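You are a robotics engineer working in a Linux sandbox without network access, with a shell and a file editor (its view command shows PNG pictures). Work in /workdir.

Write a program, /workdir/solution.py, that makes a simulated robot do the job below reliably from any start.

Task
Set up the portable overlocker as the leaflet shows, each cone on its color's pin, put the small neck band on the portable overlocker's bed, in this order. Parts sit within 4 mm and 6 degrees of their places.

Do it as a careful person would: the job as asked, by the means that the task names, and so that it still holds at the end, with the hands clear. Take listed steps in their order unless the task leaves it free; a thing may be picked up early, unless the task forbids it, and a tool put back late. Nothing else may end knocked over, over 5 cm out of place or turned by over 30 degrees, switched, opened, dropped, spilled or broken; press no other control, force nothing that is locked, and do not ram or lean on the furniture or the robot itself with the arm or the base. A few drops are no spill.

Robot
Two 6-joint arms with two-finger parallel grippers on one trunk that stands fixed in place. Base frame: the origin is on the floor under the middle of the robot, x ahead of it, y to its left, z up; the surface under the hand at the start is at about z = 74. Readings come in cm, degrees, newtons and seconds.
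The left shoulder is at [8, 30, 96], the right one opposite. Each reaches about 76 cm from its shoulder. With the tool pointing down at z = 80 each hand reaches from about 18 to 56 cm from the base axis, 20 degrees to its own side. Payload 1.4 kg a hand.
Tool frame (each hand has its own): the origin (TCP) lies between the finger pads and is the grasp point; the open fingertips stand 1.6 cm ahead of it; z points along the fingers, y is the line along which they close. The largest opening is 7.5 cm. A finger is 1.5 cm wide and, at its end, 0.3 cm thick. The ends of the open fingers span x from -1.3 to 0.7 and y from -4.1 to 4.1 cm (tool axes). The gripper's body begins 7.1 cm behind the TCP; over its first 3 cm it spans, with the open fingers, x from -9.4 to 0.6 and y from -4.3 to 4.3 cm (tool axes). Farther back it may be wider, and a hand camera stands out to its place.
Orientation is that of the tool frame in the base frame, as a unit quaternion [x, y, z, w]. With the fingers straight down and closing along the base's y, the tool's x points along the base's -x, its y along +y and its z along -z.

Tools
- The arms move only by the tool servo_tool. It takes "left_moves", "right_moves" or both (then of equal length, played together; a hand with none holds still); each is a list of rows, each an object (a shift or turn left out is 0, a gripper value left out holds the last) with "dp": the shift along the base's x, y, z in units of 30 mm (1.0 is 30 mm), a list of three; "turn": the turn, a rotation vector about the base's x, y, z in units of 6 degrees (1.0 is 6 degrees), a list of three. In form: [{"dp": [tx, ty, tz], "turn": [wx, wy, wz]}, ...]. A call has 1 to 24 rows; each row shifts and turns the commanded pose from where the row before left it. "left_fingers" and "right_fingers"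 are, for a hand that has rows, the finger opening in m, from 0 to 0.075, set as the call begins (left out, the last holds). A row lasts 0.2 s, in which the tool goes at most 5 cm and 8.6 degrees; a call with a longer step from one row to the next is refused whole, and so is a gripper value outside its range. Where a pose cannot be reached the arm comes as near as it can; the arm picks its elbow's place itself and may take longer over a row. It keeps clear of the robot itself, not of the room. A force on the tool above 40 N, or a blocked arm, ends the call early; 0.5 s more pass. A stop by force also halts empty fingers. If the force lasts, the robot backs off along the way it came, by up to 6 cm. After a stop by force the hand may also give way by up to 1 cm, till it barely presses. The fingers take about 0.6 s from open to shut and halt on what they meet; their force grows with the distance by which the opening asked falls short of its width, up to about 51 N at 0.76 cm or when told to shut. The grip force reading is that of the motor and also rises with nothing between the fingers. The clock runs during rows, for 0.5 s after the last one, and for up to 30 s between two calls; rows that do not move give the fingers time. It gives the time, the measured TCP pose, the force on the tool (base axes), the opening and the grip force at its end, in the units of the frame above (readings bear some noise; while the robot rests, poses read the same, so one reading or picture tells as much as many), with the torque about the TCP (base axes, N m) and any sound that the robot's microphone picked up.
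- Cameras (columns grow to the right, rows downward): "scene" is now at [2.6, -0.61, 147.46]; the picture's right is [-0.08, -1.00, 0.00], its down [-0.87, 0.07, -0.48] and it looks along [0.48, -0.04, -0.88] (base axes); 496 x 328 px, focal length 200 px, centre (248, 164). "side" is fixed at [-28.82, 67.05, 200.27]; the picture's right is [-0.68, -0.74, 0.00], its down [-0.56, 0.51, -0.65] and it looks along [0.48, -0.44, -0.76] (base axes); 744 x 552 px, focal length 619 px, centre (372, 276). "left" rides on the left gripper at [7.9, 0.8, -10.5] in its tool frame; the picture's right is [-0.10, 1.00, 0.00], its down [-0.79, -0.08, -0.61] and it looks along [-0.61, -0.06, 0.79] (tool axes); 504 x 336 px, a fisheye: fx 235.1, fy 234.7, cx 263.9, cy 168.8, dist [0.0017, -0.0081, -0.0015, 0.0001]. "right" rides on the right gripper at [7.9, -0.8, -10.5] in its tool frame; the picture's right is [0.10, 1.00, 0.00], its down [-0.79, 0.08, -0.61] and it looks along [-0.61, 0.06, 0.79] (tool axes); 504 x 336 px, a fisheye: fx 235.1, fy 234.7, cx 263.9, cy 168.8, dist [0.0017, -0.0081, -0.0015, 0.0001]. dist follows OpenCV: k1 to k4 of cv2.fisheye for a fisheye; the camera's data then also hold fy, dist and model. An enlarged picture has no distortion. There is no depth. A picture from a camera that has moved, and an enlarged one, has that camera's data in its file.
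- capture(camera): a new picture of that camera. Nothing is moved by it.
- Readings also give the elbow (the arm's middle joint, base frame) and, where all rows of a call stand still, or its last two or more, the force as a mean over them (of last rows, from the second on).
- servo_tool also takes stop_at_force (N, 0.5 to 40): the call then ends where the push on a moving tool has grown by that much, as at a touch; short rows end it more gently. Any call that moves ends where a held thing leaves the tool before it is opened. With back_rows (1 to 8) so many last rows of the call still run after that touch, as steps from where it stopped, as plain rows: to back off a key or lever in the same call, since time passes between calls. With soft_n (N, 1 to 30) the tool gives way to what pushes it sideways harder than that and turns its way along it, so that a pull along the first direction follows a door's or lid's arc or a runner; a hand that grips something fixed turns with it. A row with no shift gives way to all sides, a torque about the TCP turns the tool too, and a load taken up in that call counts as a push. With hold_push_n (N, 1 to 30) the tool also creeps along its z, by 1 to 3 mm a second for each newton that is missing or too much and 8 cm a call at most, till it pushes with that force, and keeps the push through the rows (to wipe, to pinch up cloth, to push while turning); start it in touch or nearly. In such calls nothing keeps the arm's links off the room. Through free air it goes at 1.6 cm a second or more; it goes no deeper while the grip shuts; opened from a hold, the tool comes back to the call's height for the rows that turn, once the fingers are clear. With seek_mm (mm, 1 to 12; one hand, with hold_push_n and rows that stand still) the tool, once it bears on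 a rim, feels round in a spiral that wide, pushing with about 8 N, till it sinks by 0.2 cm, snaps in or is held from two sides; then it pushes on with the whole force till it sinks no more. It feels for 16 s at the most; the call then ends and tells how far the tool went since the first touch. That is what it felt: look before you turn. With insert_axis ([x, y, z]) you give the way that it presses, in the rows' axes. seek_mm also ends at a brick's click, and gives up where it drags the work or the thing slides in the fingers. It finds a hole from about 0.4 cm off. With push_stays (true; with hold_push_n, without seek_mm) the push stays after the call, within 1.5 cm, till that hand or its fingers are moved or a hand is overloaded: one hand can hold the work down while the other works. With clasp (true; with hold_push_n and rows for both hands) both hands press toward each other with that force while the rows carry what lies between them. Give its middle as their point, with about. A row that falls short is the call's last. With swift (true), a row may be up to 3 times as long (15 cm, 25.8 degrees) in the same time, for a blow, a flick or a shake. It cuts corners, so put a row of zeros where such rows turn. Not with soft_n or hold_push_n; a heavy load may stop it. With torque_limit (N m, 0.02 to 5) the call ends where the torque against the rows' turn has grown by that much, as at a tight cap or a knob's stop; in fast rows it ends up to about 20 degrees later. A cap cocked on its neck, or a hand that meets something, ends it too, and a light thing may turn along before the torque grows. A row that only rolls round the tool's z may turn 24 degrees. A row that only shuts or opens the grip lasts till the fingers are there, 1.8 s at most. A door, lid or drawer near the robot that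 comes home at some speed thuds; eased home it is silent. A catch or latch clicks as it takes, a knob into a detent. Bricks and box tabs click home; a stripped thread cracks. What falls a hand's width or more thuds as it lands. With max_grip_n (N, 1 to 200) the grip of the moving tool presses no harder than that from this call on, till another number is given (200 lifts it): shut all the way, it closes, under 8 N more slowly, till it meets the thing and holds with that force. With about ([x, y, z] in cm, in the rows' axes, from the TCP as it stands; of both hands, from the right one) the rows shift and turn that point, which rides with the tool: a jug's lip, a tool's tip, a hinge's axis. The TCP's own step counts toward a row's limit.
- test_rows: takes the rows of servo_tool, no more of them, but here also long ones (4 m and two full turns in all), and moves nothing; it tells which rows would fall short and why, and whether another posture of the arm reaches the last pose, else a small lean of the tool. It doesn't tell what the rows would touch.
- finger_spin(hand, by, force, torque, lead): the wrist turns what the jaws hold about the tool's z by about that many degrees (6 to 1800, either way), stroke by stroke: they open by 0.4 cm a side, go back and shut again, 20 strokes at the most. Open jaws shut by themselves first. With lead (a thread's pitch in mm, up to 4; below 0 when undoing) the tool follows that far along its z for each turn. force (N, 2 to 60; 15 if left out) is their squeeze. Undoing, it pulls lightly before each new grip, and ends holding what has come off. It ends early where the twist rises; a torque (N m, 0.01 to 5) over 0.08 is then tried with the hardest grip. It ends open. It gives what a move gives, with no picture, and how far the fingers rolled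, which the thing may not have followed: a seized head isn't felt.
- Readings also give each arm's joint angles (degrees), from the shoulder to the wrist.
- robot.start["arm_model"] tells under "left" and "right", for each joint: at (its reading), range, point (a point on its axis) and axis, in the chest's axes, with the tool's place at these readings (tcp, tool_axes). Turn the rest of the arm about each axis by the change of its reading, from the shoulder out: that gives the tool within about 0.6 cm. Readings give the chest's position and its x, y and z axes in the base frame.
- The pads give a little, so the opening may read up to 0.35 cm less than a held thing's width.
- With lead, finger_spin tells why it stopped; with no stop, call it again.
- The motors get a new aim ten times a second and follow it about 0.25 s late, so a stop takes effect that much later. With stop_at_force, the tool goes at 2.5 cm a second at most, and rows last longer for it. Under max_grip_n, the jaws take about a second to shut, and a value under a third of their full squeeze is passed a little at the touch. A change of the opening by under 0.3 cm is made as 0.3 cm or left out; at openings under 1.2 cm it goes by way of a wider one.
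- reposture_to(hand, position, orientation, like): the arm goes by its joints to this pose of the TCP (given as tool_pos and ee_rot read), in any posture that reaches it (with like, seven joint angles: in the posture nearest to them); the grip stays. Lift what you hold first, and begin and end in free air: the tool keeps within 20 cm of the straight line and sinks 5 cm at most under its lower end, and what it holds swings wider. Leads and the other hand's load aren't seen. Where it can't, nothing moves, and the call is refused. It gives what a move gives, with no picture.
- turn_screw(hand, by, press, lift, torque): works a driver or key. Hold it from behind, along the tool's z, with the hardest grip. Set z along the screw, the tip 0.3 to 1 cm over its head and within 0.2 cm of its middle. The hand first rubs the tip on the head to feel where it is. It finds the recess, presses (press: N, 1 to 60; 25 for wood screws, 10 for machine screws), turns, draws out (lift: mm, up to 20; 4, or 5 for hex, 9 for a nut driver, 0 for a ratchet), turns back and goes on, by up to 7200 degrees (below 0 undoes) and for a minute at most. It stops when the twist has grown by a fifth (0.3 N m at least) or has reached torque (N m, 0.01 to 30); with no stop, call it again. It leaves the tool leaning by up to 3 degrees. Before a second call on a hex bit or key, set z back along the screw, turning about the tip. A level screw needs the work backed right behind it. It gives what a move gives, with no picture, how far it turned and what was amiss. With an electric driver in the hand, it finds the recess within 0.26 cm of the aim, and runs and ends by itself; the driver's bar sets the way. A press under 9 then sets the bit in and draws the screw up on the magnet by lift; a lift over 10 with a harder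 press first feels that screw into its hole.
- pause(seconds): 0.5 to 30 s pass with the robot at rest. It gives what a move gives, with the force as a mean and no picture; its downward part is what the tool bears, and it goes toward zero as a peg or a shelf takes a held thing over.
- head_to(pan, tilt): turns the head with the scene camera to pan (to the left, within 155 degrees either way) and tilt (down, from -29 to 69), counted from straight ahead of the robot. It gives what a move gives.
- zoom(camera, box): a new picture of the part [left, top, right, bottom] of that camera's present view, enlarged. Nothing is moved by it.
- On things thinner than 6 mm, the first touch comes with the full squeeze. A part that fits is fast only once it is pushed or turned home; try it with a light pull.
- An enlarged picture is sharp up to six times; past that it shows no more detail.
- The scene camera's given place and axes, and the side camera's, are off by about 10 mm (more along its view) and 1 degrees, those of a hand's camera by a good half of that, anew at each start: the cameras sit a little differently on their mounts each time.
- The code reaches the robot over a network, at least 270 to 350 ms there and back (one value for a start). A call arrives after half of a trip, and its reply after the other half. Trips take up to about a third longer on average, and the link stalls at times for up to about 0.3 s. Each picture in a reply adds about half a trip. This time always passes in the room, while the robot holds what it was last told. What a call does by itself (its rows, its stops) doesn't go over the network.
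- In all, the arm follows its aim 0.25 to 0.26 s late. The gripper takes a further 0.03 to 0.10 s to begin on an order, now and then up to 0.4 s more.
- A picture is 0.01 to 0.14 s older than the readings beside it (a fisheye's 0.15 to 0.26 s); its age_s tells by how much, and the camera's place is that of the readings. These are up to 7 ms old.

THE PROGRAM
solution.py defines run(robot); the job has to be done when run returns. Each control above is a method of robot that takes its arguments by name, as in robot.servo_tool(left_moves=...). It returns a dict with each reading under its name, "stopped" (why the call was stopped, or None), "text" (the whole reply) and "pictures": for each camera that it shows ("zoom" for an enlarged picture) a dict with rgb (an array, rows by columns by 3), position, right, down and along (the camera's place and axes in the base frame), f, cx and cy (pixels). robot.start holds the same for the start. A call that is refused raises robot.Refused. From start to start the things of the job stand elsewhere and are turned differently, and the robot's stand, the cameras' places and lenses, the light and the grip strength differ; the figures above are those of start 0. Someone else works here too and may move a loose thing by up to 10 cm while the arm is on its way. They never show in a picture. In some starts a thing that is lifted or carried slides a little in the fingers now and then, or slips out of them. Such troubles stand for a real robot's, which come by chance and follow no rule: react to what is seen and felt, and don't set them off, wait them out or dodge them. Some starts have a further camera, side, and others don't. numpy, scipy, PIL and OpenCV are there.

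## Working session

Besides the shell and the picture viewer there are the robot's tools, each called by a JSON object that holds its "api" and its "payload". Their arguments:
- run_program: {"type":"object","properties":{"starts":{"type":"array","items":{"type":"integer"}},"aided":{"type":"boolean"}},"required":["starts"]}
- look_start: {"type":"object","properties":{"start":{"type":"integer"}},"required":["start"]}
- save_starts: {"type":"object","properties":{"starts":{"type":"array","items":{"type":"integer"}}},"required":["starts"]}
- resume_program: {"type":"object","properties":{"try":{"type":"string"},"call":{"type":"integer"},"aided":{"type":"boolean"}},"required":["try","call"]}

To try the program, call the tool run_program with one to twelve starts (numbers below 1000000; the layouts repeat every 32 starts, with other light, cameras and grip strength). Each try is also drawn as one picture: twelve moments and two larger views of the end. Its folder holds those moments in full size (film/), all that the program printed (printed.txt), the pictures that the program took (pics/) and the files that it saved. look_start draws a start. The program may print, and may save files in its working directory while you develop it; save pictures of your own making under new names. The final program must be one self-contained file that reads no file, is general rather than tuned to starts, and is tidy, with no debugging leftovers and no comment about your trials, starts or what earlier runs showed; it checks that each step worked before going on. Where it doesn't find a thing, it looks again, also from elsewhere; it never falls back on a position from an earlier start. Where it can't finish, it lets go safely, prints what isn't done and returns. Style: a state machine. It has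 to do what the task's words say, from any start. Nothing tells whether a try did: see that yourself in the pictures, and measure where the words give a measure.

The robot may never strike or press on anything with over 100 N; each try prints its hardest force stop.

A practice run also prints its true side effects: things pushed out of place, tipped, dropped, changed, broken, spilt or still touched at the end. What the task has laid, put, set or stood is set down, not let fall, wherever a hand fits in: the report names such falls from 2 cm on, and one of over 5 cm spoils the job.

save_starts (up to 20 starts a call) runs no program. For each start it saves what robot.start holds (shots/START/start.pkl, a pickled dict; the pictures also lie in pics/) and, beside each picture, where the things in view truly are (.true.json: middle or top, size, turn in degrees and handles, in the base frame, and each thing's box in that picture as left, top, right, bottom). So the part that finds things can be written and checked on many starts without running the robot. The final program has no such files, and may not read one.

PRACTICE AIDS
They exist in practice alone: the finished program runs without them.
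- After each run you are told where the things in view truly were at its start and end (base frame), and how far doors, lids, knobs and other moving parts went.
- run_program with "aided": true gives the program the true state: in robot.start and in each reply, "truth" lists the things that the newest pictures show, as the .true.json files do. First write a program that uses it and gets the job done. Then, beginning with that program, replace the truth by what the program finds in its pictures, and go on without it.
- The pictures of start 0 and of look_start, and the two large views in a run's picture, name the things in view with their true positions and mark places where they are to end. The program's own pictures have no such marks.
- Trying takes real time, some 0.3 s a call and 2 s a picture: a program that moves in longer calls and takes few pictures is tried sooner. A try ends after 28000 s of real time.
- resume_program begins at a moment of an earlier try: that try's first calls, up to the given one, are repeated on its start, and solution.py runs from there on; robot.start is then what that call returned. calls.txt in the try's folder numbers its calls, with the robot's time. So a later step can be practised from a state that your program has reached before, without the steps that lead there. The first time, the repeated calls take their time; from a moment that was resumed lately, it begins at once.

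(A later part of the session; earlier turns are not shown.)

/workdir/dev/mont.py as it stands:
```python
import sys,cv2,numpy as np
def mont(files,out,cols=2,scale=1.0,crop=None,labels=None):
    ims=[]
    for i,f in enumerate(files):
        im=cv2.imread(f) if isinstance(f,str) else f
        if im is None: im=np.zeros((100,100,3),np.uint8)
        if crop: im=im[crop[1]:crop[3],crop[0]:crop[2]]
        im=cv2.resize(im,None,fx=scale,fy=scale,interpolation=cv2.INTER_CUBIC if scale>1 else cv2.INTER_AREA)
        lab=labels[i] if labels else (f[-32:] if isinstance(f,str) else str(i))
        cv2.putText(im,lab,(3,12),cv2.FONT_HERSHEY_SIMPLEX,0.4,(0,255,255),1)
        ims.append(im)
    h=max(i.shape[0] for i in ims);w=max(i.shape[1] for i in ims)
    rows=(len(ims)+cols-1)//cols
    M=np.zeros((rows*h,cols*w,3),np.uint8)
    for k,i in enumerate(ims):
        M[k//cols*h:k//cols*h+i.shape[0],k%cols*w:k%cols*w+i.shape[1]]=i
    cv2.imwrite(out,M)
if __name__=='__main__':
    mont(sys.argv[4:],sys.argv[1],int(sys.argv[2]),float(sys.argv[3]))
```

{"api": "run_program", "payload": {"starts": [22,12], "aided": true}}

```text
start 22: the program ran to its end; ended at 26 s after 17 calls; force stops 0; side effects: none; picture: runs/012_start22/film.png
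truly, at the start (base frame, cm): cone holder middle [22.5, 57.8, 76.5], turned 90.0 degrees; thread cone middle [46.5, 49.0, 80.4], turned 90.0 degrees; cone holder middle [22.5, 49.2, 76.5], turned 90.0 degrees; thread cone middle [37.9, 60.7, 80.4], turned -158.0 degrees; cone holder middle [25.3, 66.8, 75.7], turned 100.0 degrees; thread cone middle [49.2, 57.5, 80.4], turned -125.0 degrees; cone holder middle [29.5, 49.2, 76.5], turned 90.0 degrees; thread cone middle [37.5, 49.0, 80.4], turned 90.0 degrees; thread tree middle [45.4, -16.9, 89.0], turned -1.0 degrees; bed extension middle [45.8, -1.9, 78.4], turned -91.0 degrees; trim catcher middle [45.6, -10.1, 76.8], turned -1.0 degrees; small neck band middle [26.5, -4.3, 74.2], its own corners [[23.0, -12.2, 74.1], [29.6, -12.3, 74.1], [29.9, -12.2, 74.2], [23.3, -12.2, 74.3]], 55% lying open; portable overlocker's bed top [26.7, 21.7, 83.5], turned 0.0 degrees; orange shorts middle [47.5, -29.5, 78.2], its own corners (two of the hem, then the upper outer ends) [[42.7, -26.7, 74.1], [46.1, -35.1, 74.1], [51.3, -31.9, 74.4], [51.2, -27.0, 74.1]], the middle of its top edge [54.9, -27.5, 74.2], 19% lying open; cone board middle [35.0, 53.5, 75.1], turned -90.0 degrees; fittings board middle [45.6, -9.1, 76.0], turned -91.0 degrees
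truly, at the end (base frame, cm): cone holder middle [22.5, 57.8, 76.5], turned 90.0 degrees; thread cone middle [46.5, 49.0, 80.4], turned 90.0 degrees; cone holder middle [22.5, 49.2, 76.5], turned 90.0 degrees; thread cone middle [37.9, 60.7, 80.4], turned -158.0 degrees; cone holder middle [25.3, 66.8, 75.7], turned 100.0 degrees; thread cone middle [49.2, 57.5, 80.4], turned -125.0 degrees; cone holder middle [29.5, 49.2, 76.5], turned 90.0 degrees; thread cone middle [37.5, 49.0, 80.4], turned 90.0 degrees; thread tree middle [45.4, -16.9, 89.0], turned -1.0 degrees; bed extension middle [45.8, -1.9, 78.4], turned -91.0 degrees; trim catcher middle [45.6, -10.1, 76.8], turned -1.0 degrees; small neck band middle [26.5, -4.3, 74.2], its own corners [[23.0, -12.2, 74.1], [29.6, -12.3, 74.1], [29.9, -12.2, 74.2], [23.3, -12.2, 74.3]], 55% lying open; portable overlocker's bed top [26.7, 21.7, 83.5], turned 0.0 degrees; portable overlocker middle [38.5, 24.5, 86.7], turned 0.0 degrees
[5|12] [59.38 -1.67 94.94 86.68 -0.57 59.04] True [  0.56 -19.82  69.66  83.85   0.28  -0.19]
[9|21] [-0.11  2.97 90.12 86.45 -0.35 -0.45] True [  0.07 -19.62  69.41  84.56  -0.14  -0.12]
[17|22] time 8.396898031234741

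start 12: the program ran to its end; ended at 24 s after 16 calls; force stops 0; side effects: none; picture: runs/012_start12/film.png
truly, at the start (base frame, cm): cone holder middle [22.5, 37.8, 76.5], turned 90.0 degrees; thread cone middle [46.5, 29.0, 80.4], turned 90.0 degrees; cone holder middle [22.5, 29.2, 76.5], turned 90.0 degrees; thread cone middle [37.5, 38.0, 80.4], turned 90.0 degrees; cone holder middle [31.3, 46.1, 75.7], turned -119.0 degrees; thread cone middle [59.5, 37.3, 76.3], turned 108.0 degrees; cone holder middle [29.5, 29.2, 76.5], turned 90.0 degrees; thread cone middle [38.1, 30.4, 80.4], turned 84.0 degrees; thread tree middle [48.2, -35.8, 89.0], turned 4.0 degrees; bed extension middle [47.3, -20.9, 78.4], turned -86.0 degrees; trim catcher middle [47.8, -29.1, 76.8], turned 4.0 degrees; small neck band middle [26.5, -24.3, 74.2], its own corners [[23.0, -32.2, 74.1], [29.6, -32.3, 74.1], [29.9, -32.2, 74.2], [23.3, -32.2, 74.3]], 55% lying open; portable overlocker's bed top [51.5, -9.8, 83.5], turned 89.0 degrees; fittings board middle [47.7, -28.1, 76.0], turned -86.0 degrees; grey cardigan middle [49.5, 55.9, 76.8], its own corners (two of the hem, then the upper outer ends) [[50.3, 63.3, 74.3], [56.5, 48.0, 74.3], [49.4, 50.4, 74.5], [43.8, 56.1, 74.2]], the middle of its top edge [55.3, 58.6, 74.2], 16% lying open; cone board middle [35.0, 33.5, 75.1], turned -90.0 degrees
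truly, at the end (base frame, cm): cone holder middle [22.5, 37.8, 76.5], turned 90.0 degrees; thread cone middle [46.5, 29.0, 80.4], turned 90.0 degrees; cone holder middle [22.5, 29.2, 76.5], turned 90.0 degrees; thread cone middle [37.5, 38.0, 80.4], turned 90.0 degrees; cone holder middle [31.3, 46.1, 75.7], turned -119.0 degrees; thread cone middle [59.5, 37.3, 76.3], turned 108.0 degrees; cone holder middle [29.5, 29.2, 76.5], turned 90.0 degrees; thread cone middle [38.1, 30.4, 80.4], turned 84.0 degrees; thread tree middle [48.2, -35.8, 89.0], turned 4.0 degrees; bed extension middle [47.3, -20.9, 78.4], turned -86.0 degrees; trim catcher middle [47.8, -29.1, 76.8], turned 4.0 degrees; small neck band middle [26.5, -24.3, 74.2], its own corners [[23.0, -32.2, 74.1], [29.6, -32.3, 74.1], [29.9, -32.2, 74.2], [23.3, -32.2, 74.3]], 55% lying open; portable overlocker's bed top [51.5, -9.8, 83.5], turned 89.0 degrees
[4|11] [42.16  0.14 93.31 85.92 -0.36 41.82] True [  0.21 -19.73  69.6   84.34   0.21  -0.  ]
[8|18] [-0.03  3.18 89.83 86.65  0.34 -0.26] True [  0.01 -19.66  69.62  84.39   0.18  -0.18]
[16|20] time 8.561455965042114
```

```bash
cd /workdir; ls runs | tail -3; python dev/mont.py tmp/m.png 1 1 runs/01[23]_start*/pano.jpg
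```

```text
011_start0
012_start12
012_start22
```

View /workdir/tmp/m.png

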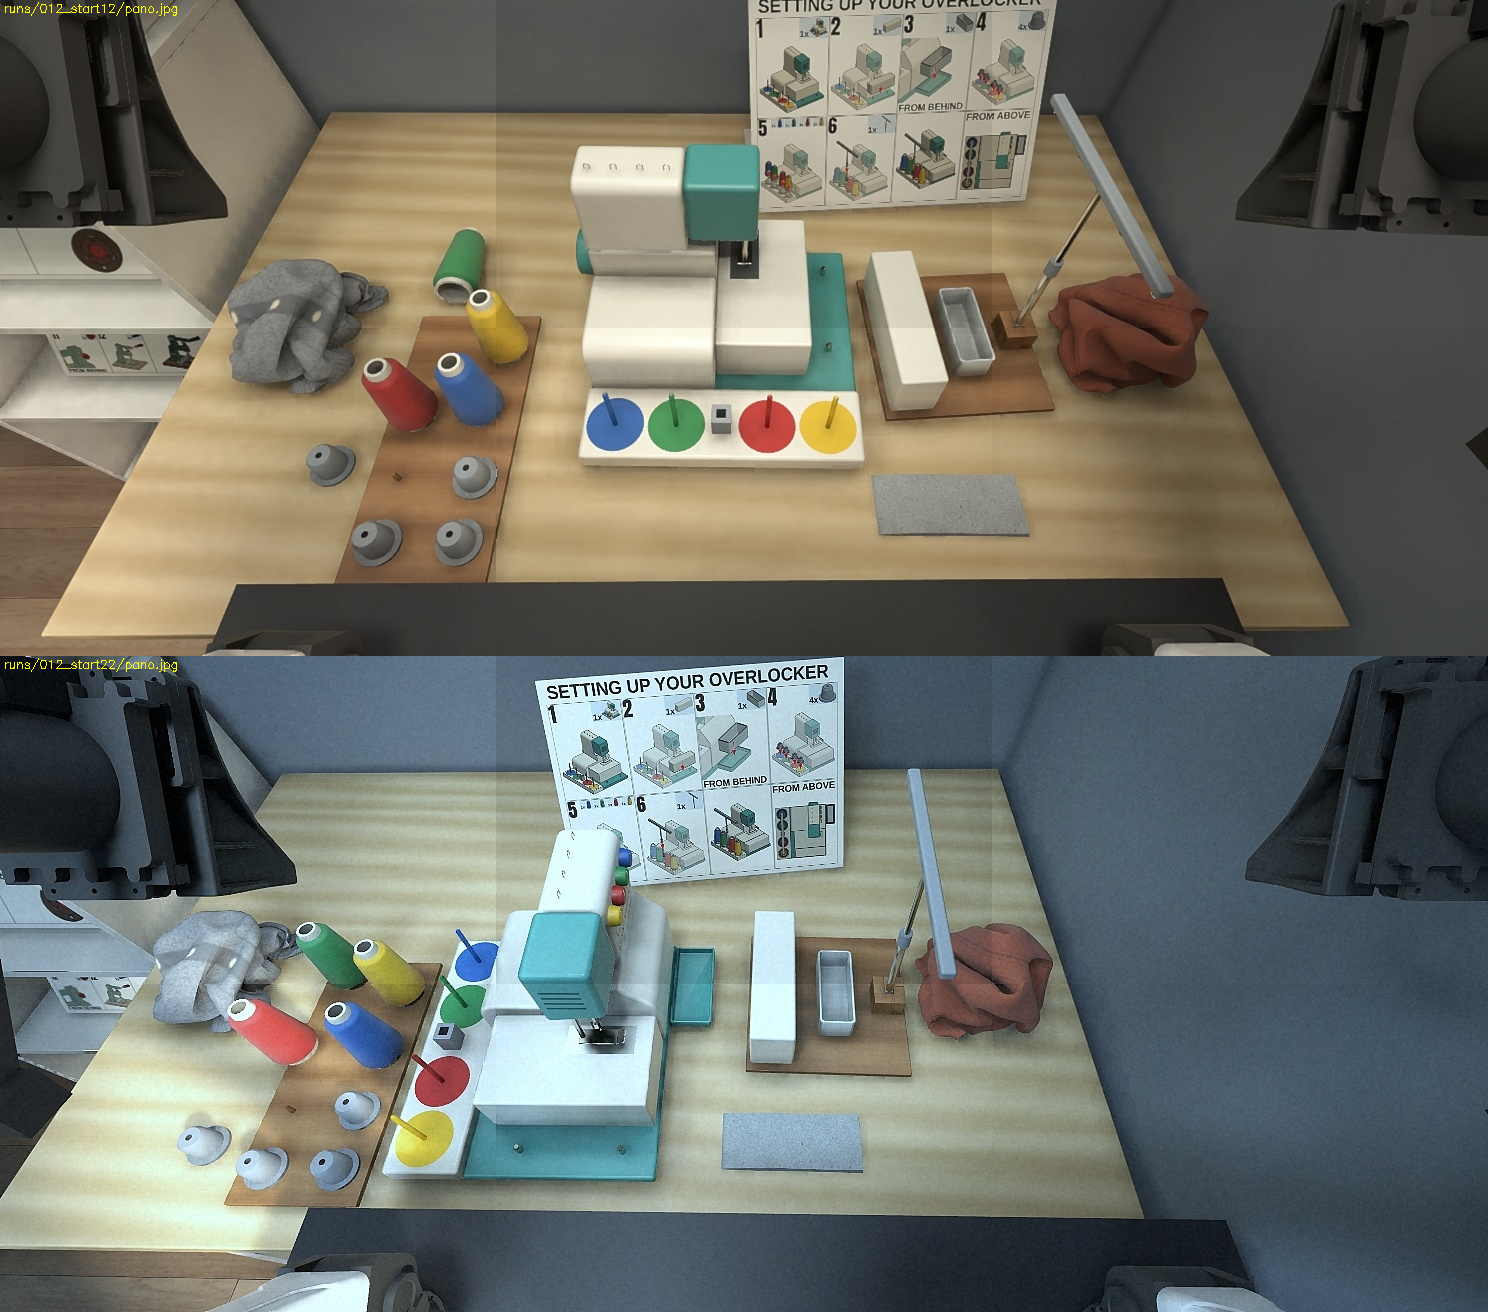

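```bash
cd /workdir && ls -la src dev && wc -l src/*.py dev/*.py && ls runs
```

```text
dev:
total 108
drwxr-xr-x 2 agent agent 4096 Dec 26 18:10 .
drwxr-xr-x 9 agent agent 4096 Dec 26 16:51 ..
-rw-r--r-- 1 agent agent 2925 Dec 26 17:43 aid.py
-rw-r--r-- 1 agent agent 2548 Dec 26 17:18 arm1.py
-rw-r--r-- 1 agent agent 2669 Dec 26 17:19 arm2.py
-rw-r--r-- 1 agent agent 2674 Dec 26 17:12 ba1.py
-rw-r--r-- 1 agent agent 5366 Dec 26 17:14 ba2.py
-rw-r--r-- 1 agent agent  271 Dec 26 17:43 build.py
-rw-r--r-- 1 agent agent 3039 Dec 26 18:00 dbg.py
-rw-r--r-- 1 agent agent 3421 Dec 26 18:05 feas.py
-rw-r--r-- 1 agent agent 2562 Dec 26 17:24 fing1.py
-rw-r--r-- 1 agent agent  683 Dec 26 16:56 grip0.py
-rw-r--r-- 1 agent agent 3888 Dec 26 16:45 kin0.py
-rw-r--r-- 1 agent agent 1116 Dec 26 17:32 lib.py
-rw-r--r-- 1 agent agent 2143 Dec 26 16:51 mach0.py
-rw-r--r-- 1 agent agent  953 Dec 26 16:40 mont.py
-rw-r--r-- 1 agent agent 3944 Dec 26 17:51 pfit.py
-rw-r--r-- 1 agent agent 3755 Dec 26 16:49 pick0.py
-rw-r--r-- 1 agent agent 3549 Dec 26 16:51 view0.py
-rw-r--r-- 1 agent agent 1905 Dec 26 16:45 x1.py
-rw-r--r-- 1 agent agent 2434 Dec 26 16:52 x2.py
-rw-r--r-- 1 agent agent 1699 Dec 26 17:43 x3.py
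-rw-r--r-- 1 agent agent 2332 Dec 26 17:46 x4.py
-rw-r--r-- 1 agent agent 2688 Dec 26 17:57 x5.py
-rw-r--r-- 1 agent agent 1713 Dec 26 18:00 x6.py
-rw-r--r-- 1 agent agent 1106 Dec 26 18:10 x7.py

src:
total 100
drwxr-xr-x 2 agent agent  4096 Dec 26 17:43 .
drwxr-xr-x 9 agent agent  4096 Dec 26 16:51 ..
-rw-r--r-- 1 agent agent  2580 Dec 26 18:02 a_math.py
-rw-r--r-- 1 agent agent 14008 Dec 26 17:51 b_shapes.py
-rw-r--r-- 1 agent agent 12698 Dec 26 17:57 c_vision.py
-rw-r--r-- 1 agent agent  3718 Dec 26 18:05 d_models.py
-rw-r--r-- 1 agent agent  8404 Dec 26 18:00 e_arm.py
-rw-r--r-- 1 agent agent  3256 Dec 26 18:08 f_parts.py
-rw-r--r-- 1 agent agent  9720 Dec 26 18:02 g_plan.py
-rw-r--r-- 1 agent agent  9211 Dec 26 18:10 h_robot.py
-rw-r--r-- 1 agent agent  8498 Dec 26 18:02 i_bench.py
    97 src/a_math.py
   286 src/b_shapes.py
   237 src/c_vision.py
    66 src/d_models.py
   157 src/e_arm.py
    74 src/f_parts.py
   205 src/g_plan.py
   185 src/h_robot.py
   184 src/i_bench.py
    39 dev/aid.py
    40 dev/arm1.py
    44 dev/arm2.py
    37 dev/ba1.py
    82 dev/ba2.py
     4 dev/build.py
    54 dev/dbg.py
    48 dev/feas.py
    49 dev/fing1.py
    14 dev/grip0.py
    72 dev/kin0.py
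    19 dev/lib.py
    25 dev/mach0.py
    19 dev/mont.py
    72 dev/pfit.py
    39 dev/pick0.py
    60 dev/view0.py
    27 dev/x1.py
    36 dev/x2.py
    27 dev/x3.py
    36 dev/x4.py
    33 dev/x5.py
    25 dev/x6.py
    19 dev/x7.py
  2411 total
001_start0
004_start0
005_start0
005_start10
005_start13
005_start3
005_start8
005_start9
006_start0
007_start0
008_start0
009_start0
010_start0
011_start0
012_start12
012_start22
```

```bash
cd /workdir && cat src/a_math.py src/b_shapes.py
```

```text
from functools import lru_cache
from itertools import product

import cv2
import numpy as np
from scipy.spatial import ConvexHull
from scipy.spatial.distance import cdist
from scipy.spatial.transform import Rotation

X, Y, Z = np.eye(3)


# --------------------------------------------------------------------------- poses (cm, degrees)

def unit(v):
    v = np.asarray(v, float)
    return v / np.maximum(np.linalg.norm(v, axis=-1, keepdims=True), 1e-9)


def norm(v):
    return float(np.linalg.norm(v))


def wrap(angle, period=360.0):
    return (angle + period / 2) % period - period / 2


def spin(vector):
    """Rotation matrix of a rotation vector in degrees."""
    return cv2.Rodrigues(np.radians(np.asarray(vector, float)))[0]


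def spins(vectors):
    return Rotation.from_rotvec(vectors, degrees=True).as_matrix()


def spin_of(matrix):
    return np.degrees(Rotation.from_matrix(matrix).as_rotvec())


def spin_onto(a, b):
    """The shortest rotation that takes direction a to direction b."""
    a, b = unit(a), unit(b)
    axis = np.cross(a, b)
    return spin(unit(axis) * np.degrees(np.arctan2(norm(axis), a @ b)))


def angle_between(a, b):
    return float(np.degrees(np.arccos(np.clip(unit(a) @ unit(b), -1, 1))))


def heading(v):
    return float(np.degrees(np.arctan2(v[1], v[0])))


class Pose:
    """A rigid transform: p is its origin, the columns of R are its axes."""

    def __init__(self, p=(0, 0, 0), R=None):
        self.p = np.array(p, float)
        self.R = np.eye(3) if R is None else np.array(R, float)

    def __matmul__(self, other):
        return Pose(self.p + self.R @ other.p, self.R @ other.R)

    def __call__(self, points):
        return np.asarray(points, float) @ self.R.T + self.p

    def local(self, points):
        return (np.asarray(points, float) - self.p) @ self.R

    def inv(self):
        return Pose(-self.R.T @ self.p, self.R.T)

    def shifted(self, by):
        return Pose(self.p + by, self.R)

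    def moved(self, twist, pivot=None):
        """Shifted by twist[:3] and turned by twist[3:] about the pivot, both in outer axes."""
        pivot = self.p if pivot is None else pivot
        turn = spin(twist[3:])
        return Pose(pivot + turn @ (self.p - pivot) + twist[:3], turn @ self.R)

    def twist_to(self, other):
        return np.r_[other.p - self.p, spin_of(other.R @ self.R.T)]

    @property
    def yaw(self):
        return heading(self.R[:, 0])

    @property
    def tilt(self):
        return angle_between(self.R[:, 2], Z)


def upright(p, yaw=0.0):
    return Pose(p, spin(Z * yaw))


# --------------------------------------------------------------------------- shapes

class Shape:
    """A solid with a distance function and the outline that it shows to an eye.

    An outline has one row per sample: point, tangent, outward normal and weight.
    The solid fills the convex hulls of its pieces and lies between the corners low and high.
    """

    def __init__(self, colour, weight, solid=True):
        self.colour, self.weight, self.solid = colour, weight, solid

    def crossed(self, points, rays, enter, leave):
        """Which rays pass through the solid between these depths."""
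        depth = enter[:, None] + (leave - enter)[:, None] * midpoints(12)
        probes = points[:, None] + depth[..., None] * rays[:, None]
        return self.distance(probes.reshape(-1, 3)).reshape(len(points), -1).min(1) < -0.03


def outline_rows(points, tangents, normals, weights):
    rows = np.empty((len(points), 10))
    rows[:, 0:3], rows[:, 3:6], rows[:, 6:9], rows[:, 9] = points, tangents, normals, weights
    return rows


def midpoints(count):
    return (np.arange(count) + 0.5) / count


class Box(Shape):
    """A box with rounded edges; its inner edges count with the weight crease."""

    def __init__(self, xs, ys, zs, radius=0.0, colour=None, weight=1.0, crease=0.0, foot=0.3, step=0.7):
        super().__init__(colour, weight)
        self.low, self.high = np.sort(np.array([xs, ys, zs], float), axis=1).T
        self.centre, self.radius, self.crease = (self.low + self.high) / 2, radius, crease
        self.core = np.maximum((self.high - self.low) / 2 - radius, 0)
        rows = []
        for a, b, c in ((0, 1, 2), (1, 2, 0), (2, 0, 1)):
            for sb, sc in ((1, 1), (1, -1), (-1, 1), (-1, -1)):
                along, u, v = np.eye(3)[a], sb * np.eye(3)[b], sc * np.eye(3)[c]
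                count = max(int(round(2 * self.core[a] / step)), 1)
                spine = self.centre + (u + v) * self.core + np.outer(2 * midpoints(count) - 1, along * self.core)
                share = foot if (u + v)[2] < 0 else 1.0
                rows.append(np.c_[spine, np.tile(np.r_[along, u, v, share], (count, 1))])
        self.edges = np.vstack(rows)
        self.pieces = [np.array(list(product(*zip(self.low, self.high))))]

    def distance(self, points):
        d = np.abs(points - self.centre) - self.core
        out = np.maximum(d, 0)
        inner = np.minimum(np.maximum(np.maximum(d[:, 0], d[:, 1]), d[:, 2]), 0)
        return np.sqrt(np.einsum('ij,ij->i', out, out)) + inner - self.radius

    def outline(self, eye):
        spine, along, u, v, share = np.split(self.edges, [3, 6, 9, 12], axis=1)
        a, b = ((eye - spine) * u).sum(1), ((eye - spine) * v).sum(1)
        front_a, front_b = a > self.radius, b > self.radius
        graze = np.arccos(np.clip(self.radius / np.maximum(np.hypot(a, b), 1e-6), 0, 1))
        angle = np.arctan2(b, a) + np.where(front_a, graze, -graze)
        angle = np.where(front_a != front_b, angle, np.pi / 4)
        normals = np.cos(angle)[:, None] * u + np.sin(angle)[:, None] * v
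        weights = np.where(front_a != front_b, 1.0, np.where(front_a, -self.crease, 0.0))
        return outline_rows(spine + self.radius * normals, along, normals, weights * share[:, 0] * self.weight)


def rounded_rim(core, radius, step):
    """Points round a rounded rectangle, and the outward direction at each."""
    angle = 2 * np.pi * midpoints(4 * max(int(round(np.pi / 2 * radius / step)), 1 if core.any() else 3))
    radial = np.c_[np.cos(angle), np.sin(angle), 0 * angle]
    centres = np.sign(radial) * core
    for out, along in ((X, Y), (-X, Y), (Y, X), (-Y, X)):
        count = int(round(2 * core @ along / step))
        centres = np.vstack([centres, out * core + np.outer(2 * midpoints(count) - 1, along * core)])
        radial = np.vstack([radial, np.tile(out, (count, 1))])
    return centres + radius * radial, radial


class Lathe(Shape):
    """An upright body of revolution; profile is (radius, height) from the foot up.

    With a core, the axis is a rectangle of these half sizes, which makes a prism with rounded corners.
    """

    def __init__(self, x, y, profile, colour=None, weight=1.0, crease=0.0, foot=1.0, step=0.5, core=(0, 0)):
        super().__init__(colour, weight)
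        self.axis, self.crease, self.foot, self.step = np.array([x, y, 0.0]), crease, foot, step
        self.profile, self.core = np.array(profile, float), np.r_[core, 0.0]
        slope = np.diff(self.profile, axis=0)
        self.normals = np.vstack([[0, -1], unit(slope[:, ::-1] * [1, -1]), [0, 1]])
        self.rims = [rounded_rim(self.core, r, step) for r, _ in self.profile]
        reach = self.core + self.profile[:, 0].max() * (X + Y)
        self.low, self.high = self.axis - reach + self.profile[0, 1] * Z, self.axis + reach + self.profile[-1, 1] * Z
        self.pieces = [np.vstack([self.axis + points + z * Z for (points, _), z in zip(self.rims, self.profile[:, 1])])]

    def distance(self, points):
        (x, y, _), z = np.maximum(np.abs(points - self.axis) - self.core, 0).T, points[:, 2]
        side = np.hypot(x, y) - np.interp(z, self.profile[:, 1], self.profile[:, 0])
        ends = np.maximum(self.low[2] - z, z - self.high[2])
        return np.hypot(np.maximum(side, 0), np.maximum(ends, 0)) + np.minimum(np.maximum(side, ends), 0)

    def flanks(self, eye, corner):
        """The lines along which the eye's rays graze the surface round one corner of the core."""
        eye = eye - corner
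        for start, end, (nr, nz) in zip(self.profile, self.profile[1:], self.normals[1:]):
            if nr < 0.3:
                continue
            r, z = (start + np.outer(midpoints(max(int(round(norm(end - start) / self.step)), 1)), end - start)).T
            cosine = (nr * r[0] + nz * (z[0] - eye[2])) / (nr * max(np.hypot(eye[0], eye[1]), 1e-6))
            for sign in (1, -1):
                angle = np.arctan2(eye[1], eye[0]) + sign * np.arccos(np.clip(cosine, -1, 1))
                radial = np.array([np.cos(angle), np.sin(angle), 0])
                yield outline_rows(corner + np.outer(r, radial) + np.outer(z, Z), nr * Z - nz * radial,
                                   nr * radial + nz * Z, float(abs(cosine) < 1 and min(radial * corner) >= 0))

    def outline(self, eye):
        eye = eye - self.axis
        rows = []
        for k, (points, radial) in enumerate(self.rims):
            points = points + self.profile[k, 1] * Z
            below, above = (n[0] * radial + n[1] * Z for n in self.normals[k:k + 2])
            sees_below, sees_above = ((eye - points) * below).sum(1) > 0, ((eye - points) * above).sum(1) > 0
            bend = np.linalg.det(self.normals[k:k + 2])
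            weights = np.where(sees_below != sees_above, float(bend > 0), -self.crease * sees_below * (bend > 0.7))
            rows.append(outline_rows(points, radial[:, [1, 0, 2]] * [-1, 1, 0], unit(below + above),
                                     weights * (self.foot if k == 0 else 1.0)))
        for corner in sorted({(x * self.core[0], y * self.core[1], 0) for x in (1, -1) for y in (1, -1)}):
            rows += self.flanks(eye, np.array(corner))
        rows = np.vstack(rows)
        rows[:, :3] += self.axis
        rows[:, 9] *= self.weight
        return rows


class Patch(Shape):
    """A level painted area or opening, seen from the side that facing tells; corners run anticlockwise."""

    def __init__(self, corners, z, colour, weight=1.0, step=0.6, facing=1):
        super().__init__(colour, weight, solid=False)
        corners = np.c_[np.array(corners, float), np.full(len(corners), z)]
        rows = []
        for a, b in zip(corners, np.roll(corners, -1, axis=0)):
            points = a + np.outer(midpoints(max(int(round(norm(b - a) / step)), 1)), b - a)
            rows.append(outline_rows(points, unit(b - a), np.cross(unit(b - a), Z), weight))
        self.rows, self.z, self.facing = np.vstack(rows), z, facing

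    def outline(self, eye):
        rows = self.rows.copy()
        rows[:, 9] *= self.facing * unit(eye - rows[:, :3])[:, 2] > 0.12
        return rows


def disc(x, y, z, radius, colour, weight=1.0, count=32, facing=1):
    angle = 2 * np.pi * midpoints(count)
    reach = radius / np.cos(np.pi / count)
    return Patch(np.c_[x + reach * np.cos(angle), y + reach * np.sin(angle)], z, colour, weight, 99, facing)


def rectangle(xs, ys, z, colour, weight=1.0, step=0.6, inset=0.0):
    patch = Patch([(xs[0], ys[0]), (xs[1], ys[0]), (xs[1], ys[1]), (xs[0], ys[1])], z, colour, weight, step)
    room = np.minimum(patch.rows[:, :2] - [xs[0], ys[0]], [xs[1], ys[1]] - patch.rows[:, :2]).max(1)
    patch.rows = patch.rows[room >= inset]
    return patch


class Mouth(Shape):
    """The inner edge of an open box's rim, which is brighter than the hollow."""

    def __init__(self, x, y, z, core, radius, weight=1.0, step=0.5):
        super().__init__('lit', weight, solid=False)
        points, radial = rounded_rim(np.r_[core, 0.0], radius, step)
        self.rows = outline_rows(points + [x, y, z], np.cross(Z, radial), -radial, weight)

    def outline(self, eye):
        rows = self.rows.copy()
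        rows[:, 9] *= unit(eye - rows[:, :3])[:, 2] > 0.4
        return rows


class Wire(Shape):
    """A line of outline whose outer side is known."""

    def __init__(self, corners, outward, colour, weight=1.0, step=0.25):
        super().__init__(colour, weight, solid=False)
        corners = np.array(corners, float)
        self.rows = np.vstack([
            outline_rows(a + np.outer(midpoints(max(int(round(norm(b - a) / step)), 1)), b - a), unit(b - a), outward, weight)
            for a, b in zip(corners, corners[1:])])

    def outline(self, eye):
        return self.rows.copy()


class Hull(Shape):
    """The convex hull of some corners, grown by a margin."""

    def __init__(self, corners, margin=0.0):
        super().__init__(None, 0.0)
        corners = np.array(corners, float)
        self.planes = np.unique(ConvexHull(corners).equations.round(5), axis=0) - [0, 0, 0, margin]
        self.low, self.high, self.pieces = corners.min(0) - margin, corners.max(0) + margin, [corners]

    def distance(self, points):
        return (points @ self.planes[:, :3].T + self.planes[:, 3]).max(1)

    def crossed(self, points, rays, enter, leave):
        height, rate = points @ self.planes[:, :3].T + self.planes[:, 3], rays @ self.planes[:, :3].T
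        depth = -height / np.where(np.abs(rate) < 1e-9, 1e-9, rate)
        first, last = np.where(rate < 0, depth, -np.inf).max(1), np.where(rate < 0, np.inf, depth).min(1)
        return np.maximum(first, enter) < np.minimum(last, leave) - 0.03


class Balls(Shape):
    def __init__(self, centres, radii):
        super().__init__(None, 0.0)
        self.centres, self.radii = centres, radii
        self.low, self.high = (centres - radii[:, None]).min(0), (centres + radii[:, None]).max(0)
        self.pieces = centres[:, None] + 1.05 * radii[:, None, None] * unit(list(product((-1, 0, 1), repeat=3)))

    def distance(self, points):
        return (cdist(points, self.centres) - self.radii).min(1)

    def crossed(self, points, rays, enter, leave):
        apart = self.centres - points[:, None]
        depth = np.clip(np.einsum('nmk,nk->nm', apart, rays), enter[:, None], leave[:, None])
        return (np.linalg.norm(apart - depth[..., None] * rays[:, None], axis=2) < self.radii).any(1)


def near_box(points, low, high, reach):
    """Indices of the points that lie within their reach of the box."""
    gap = np.maximum(low - points, points - high)
    return np.flatnonzero(np.maximum(np.maximum(gap[:, 0], gap[:, 1]), gap[:, 2]) < reach)


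class Body:
    """Shapes that move together."""

    def __init__(self, shapes, pose=None):
        self.shapes, self.pose = shapes, pose or Pose()
        self.solids = [s for s in shapes if s.solid]

    def at(self, pose):
        return Body(self.shapes, pose)

    def bounds(self):
        return np.min([s.low for s in self.solids], 0), np.max([s.high for s in self.solids], 0)

    def limit(self, points, distances):
        """Lowers each of the distances to that of its point from the body."""
        local = self.pose.local(points)
        close = near_box(local, *self.bounds(), distances)
        if len(close):
            local, best = local[close], distances[close]
            for shape in self.solids:
                chosen = near_box(local, shape.low, shape.high, best)
                if len(chosen):
                    best[chosen] = np.minimum(best[chosen], shape.distance(local[chosen]))
            distances[close] = best

    def hides(self, points, eye):
        """Which of the points lie behind the body or in it, seen from the eye."""
        points, eye = self.pose.local(points), self.pose.local(eye)
        lengths = np.linalg.norm(eye - points, axis=1)
        rays = (eye - points) / lengths[:, None]
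        inverse = 1 / np.where(np.abs(rays) < 1e-9, 1e-9, rays)
        hidden = np.zeros(len(points), bool)
        for shape in self.solids:
            a, b = (shape.low - points) * inverse, (shape.high - points) * inverse
            enter, leave = np.maximum(np.minimum(a, b).max(1), 0), np.minimum(np.maximum(a, b).min(1), lengths)
            test = np.flatnonzero((enter < leave) & ~hidden)
            if len(test):
                hidden[test] = shape.crossed(points[test], rays[test], enter[test], leave[test])
        return hidden

    def outline(self, eye):
        """Outline rows in the outer frame, and the colour within each."""
        local = self.pose.local(eye)
        drawn = [s for s in self.shapes if s.weight]
        parts = [s.outline(local) for s in drawn]
        colours = np.repeat([COLOUR_NAMES.index(s.colour) for s in drawn], [len(p) for p in parts])
        rows = np.vstack(parts)
        rows[:, :9] = (rows[:, :9].reshape(-1, 3) @ self.pose.R.T).reshape(-1, 9)
        rows[:, :3] += self.pose.p
        return rows, colours
```

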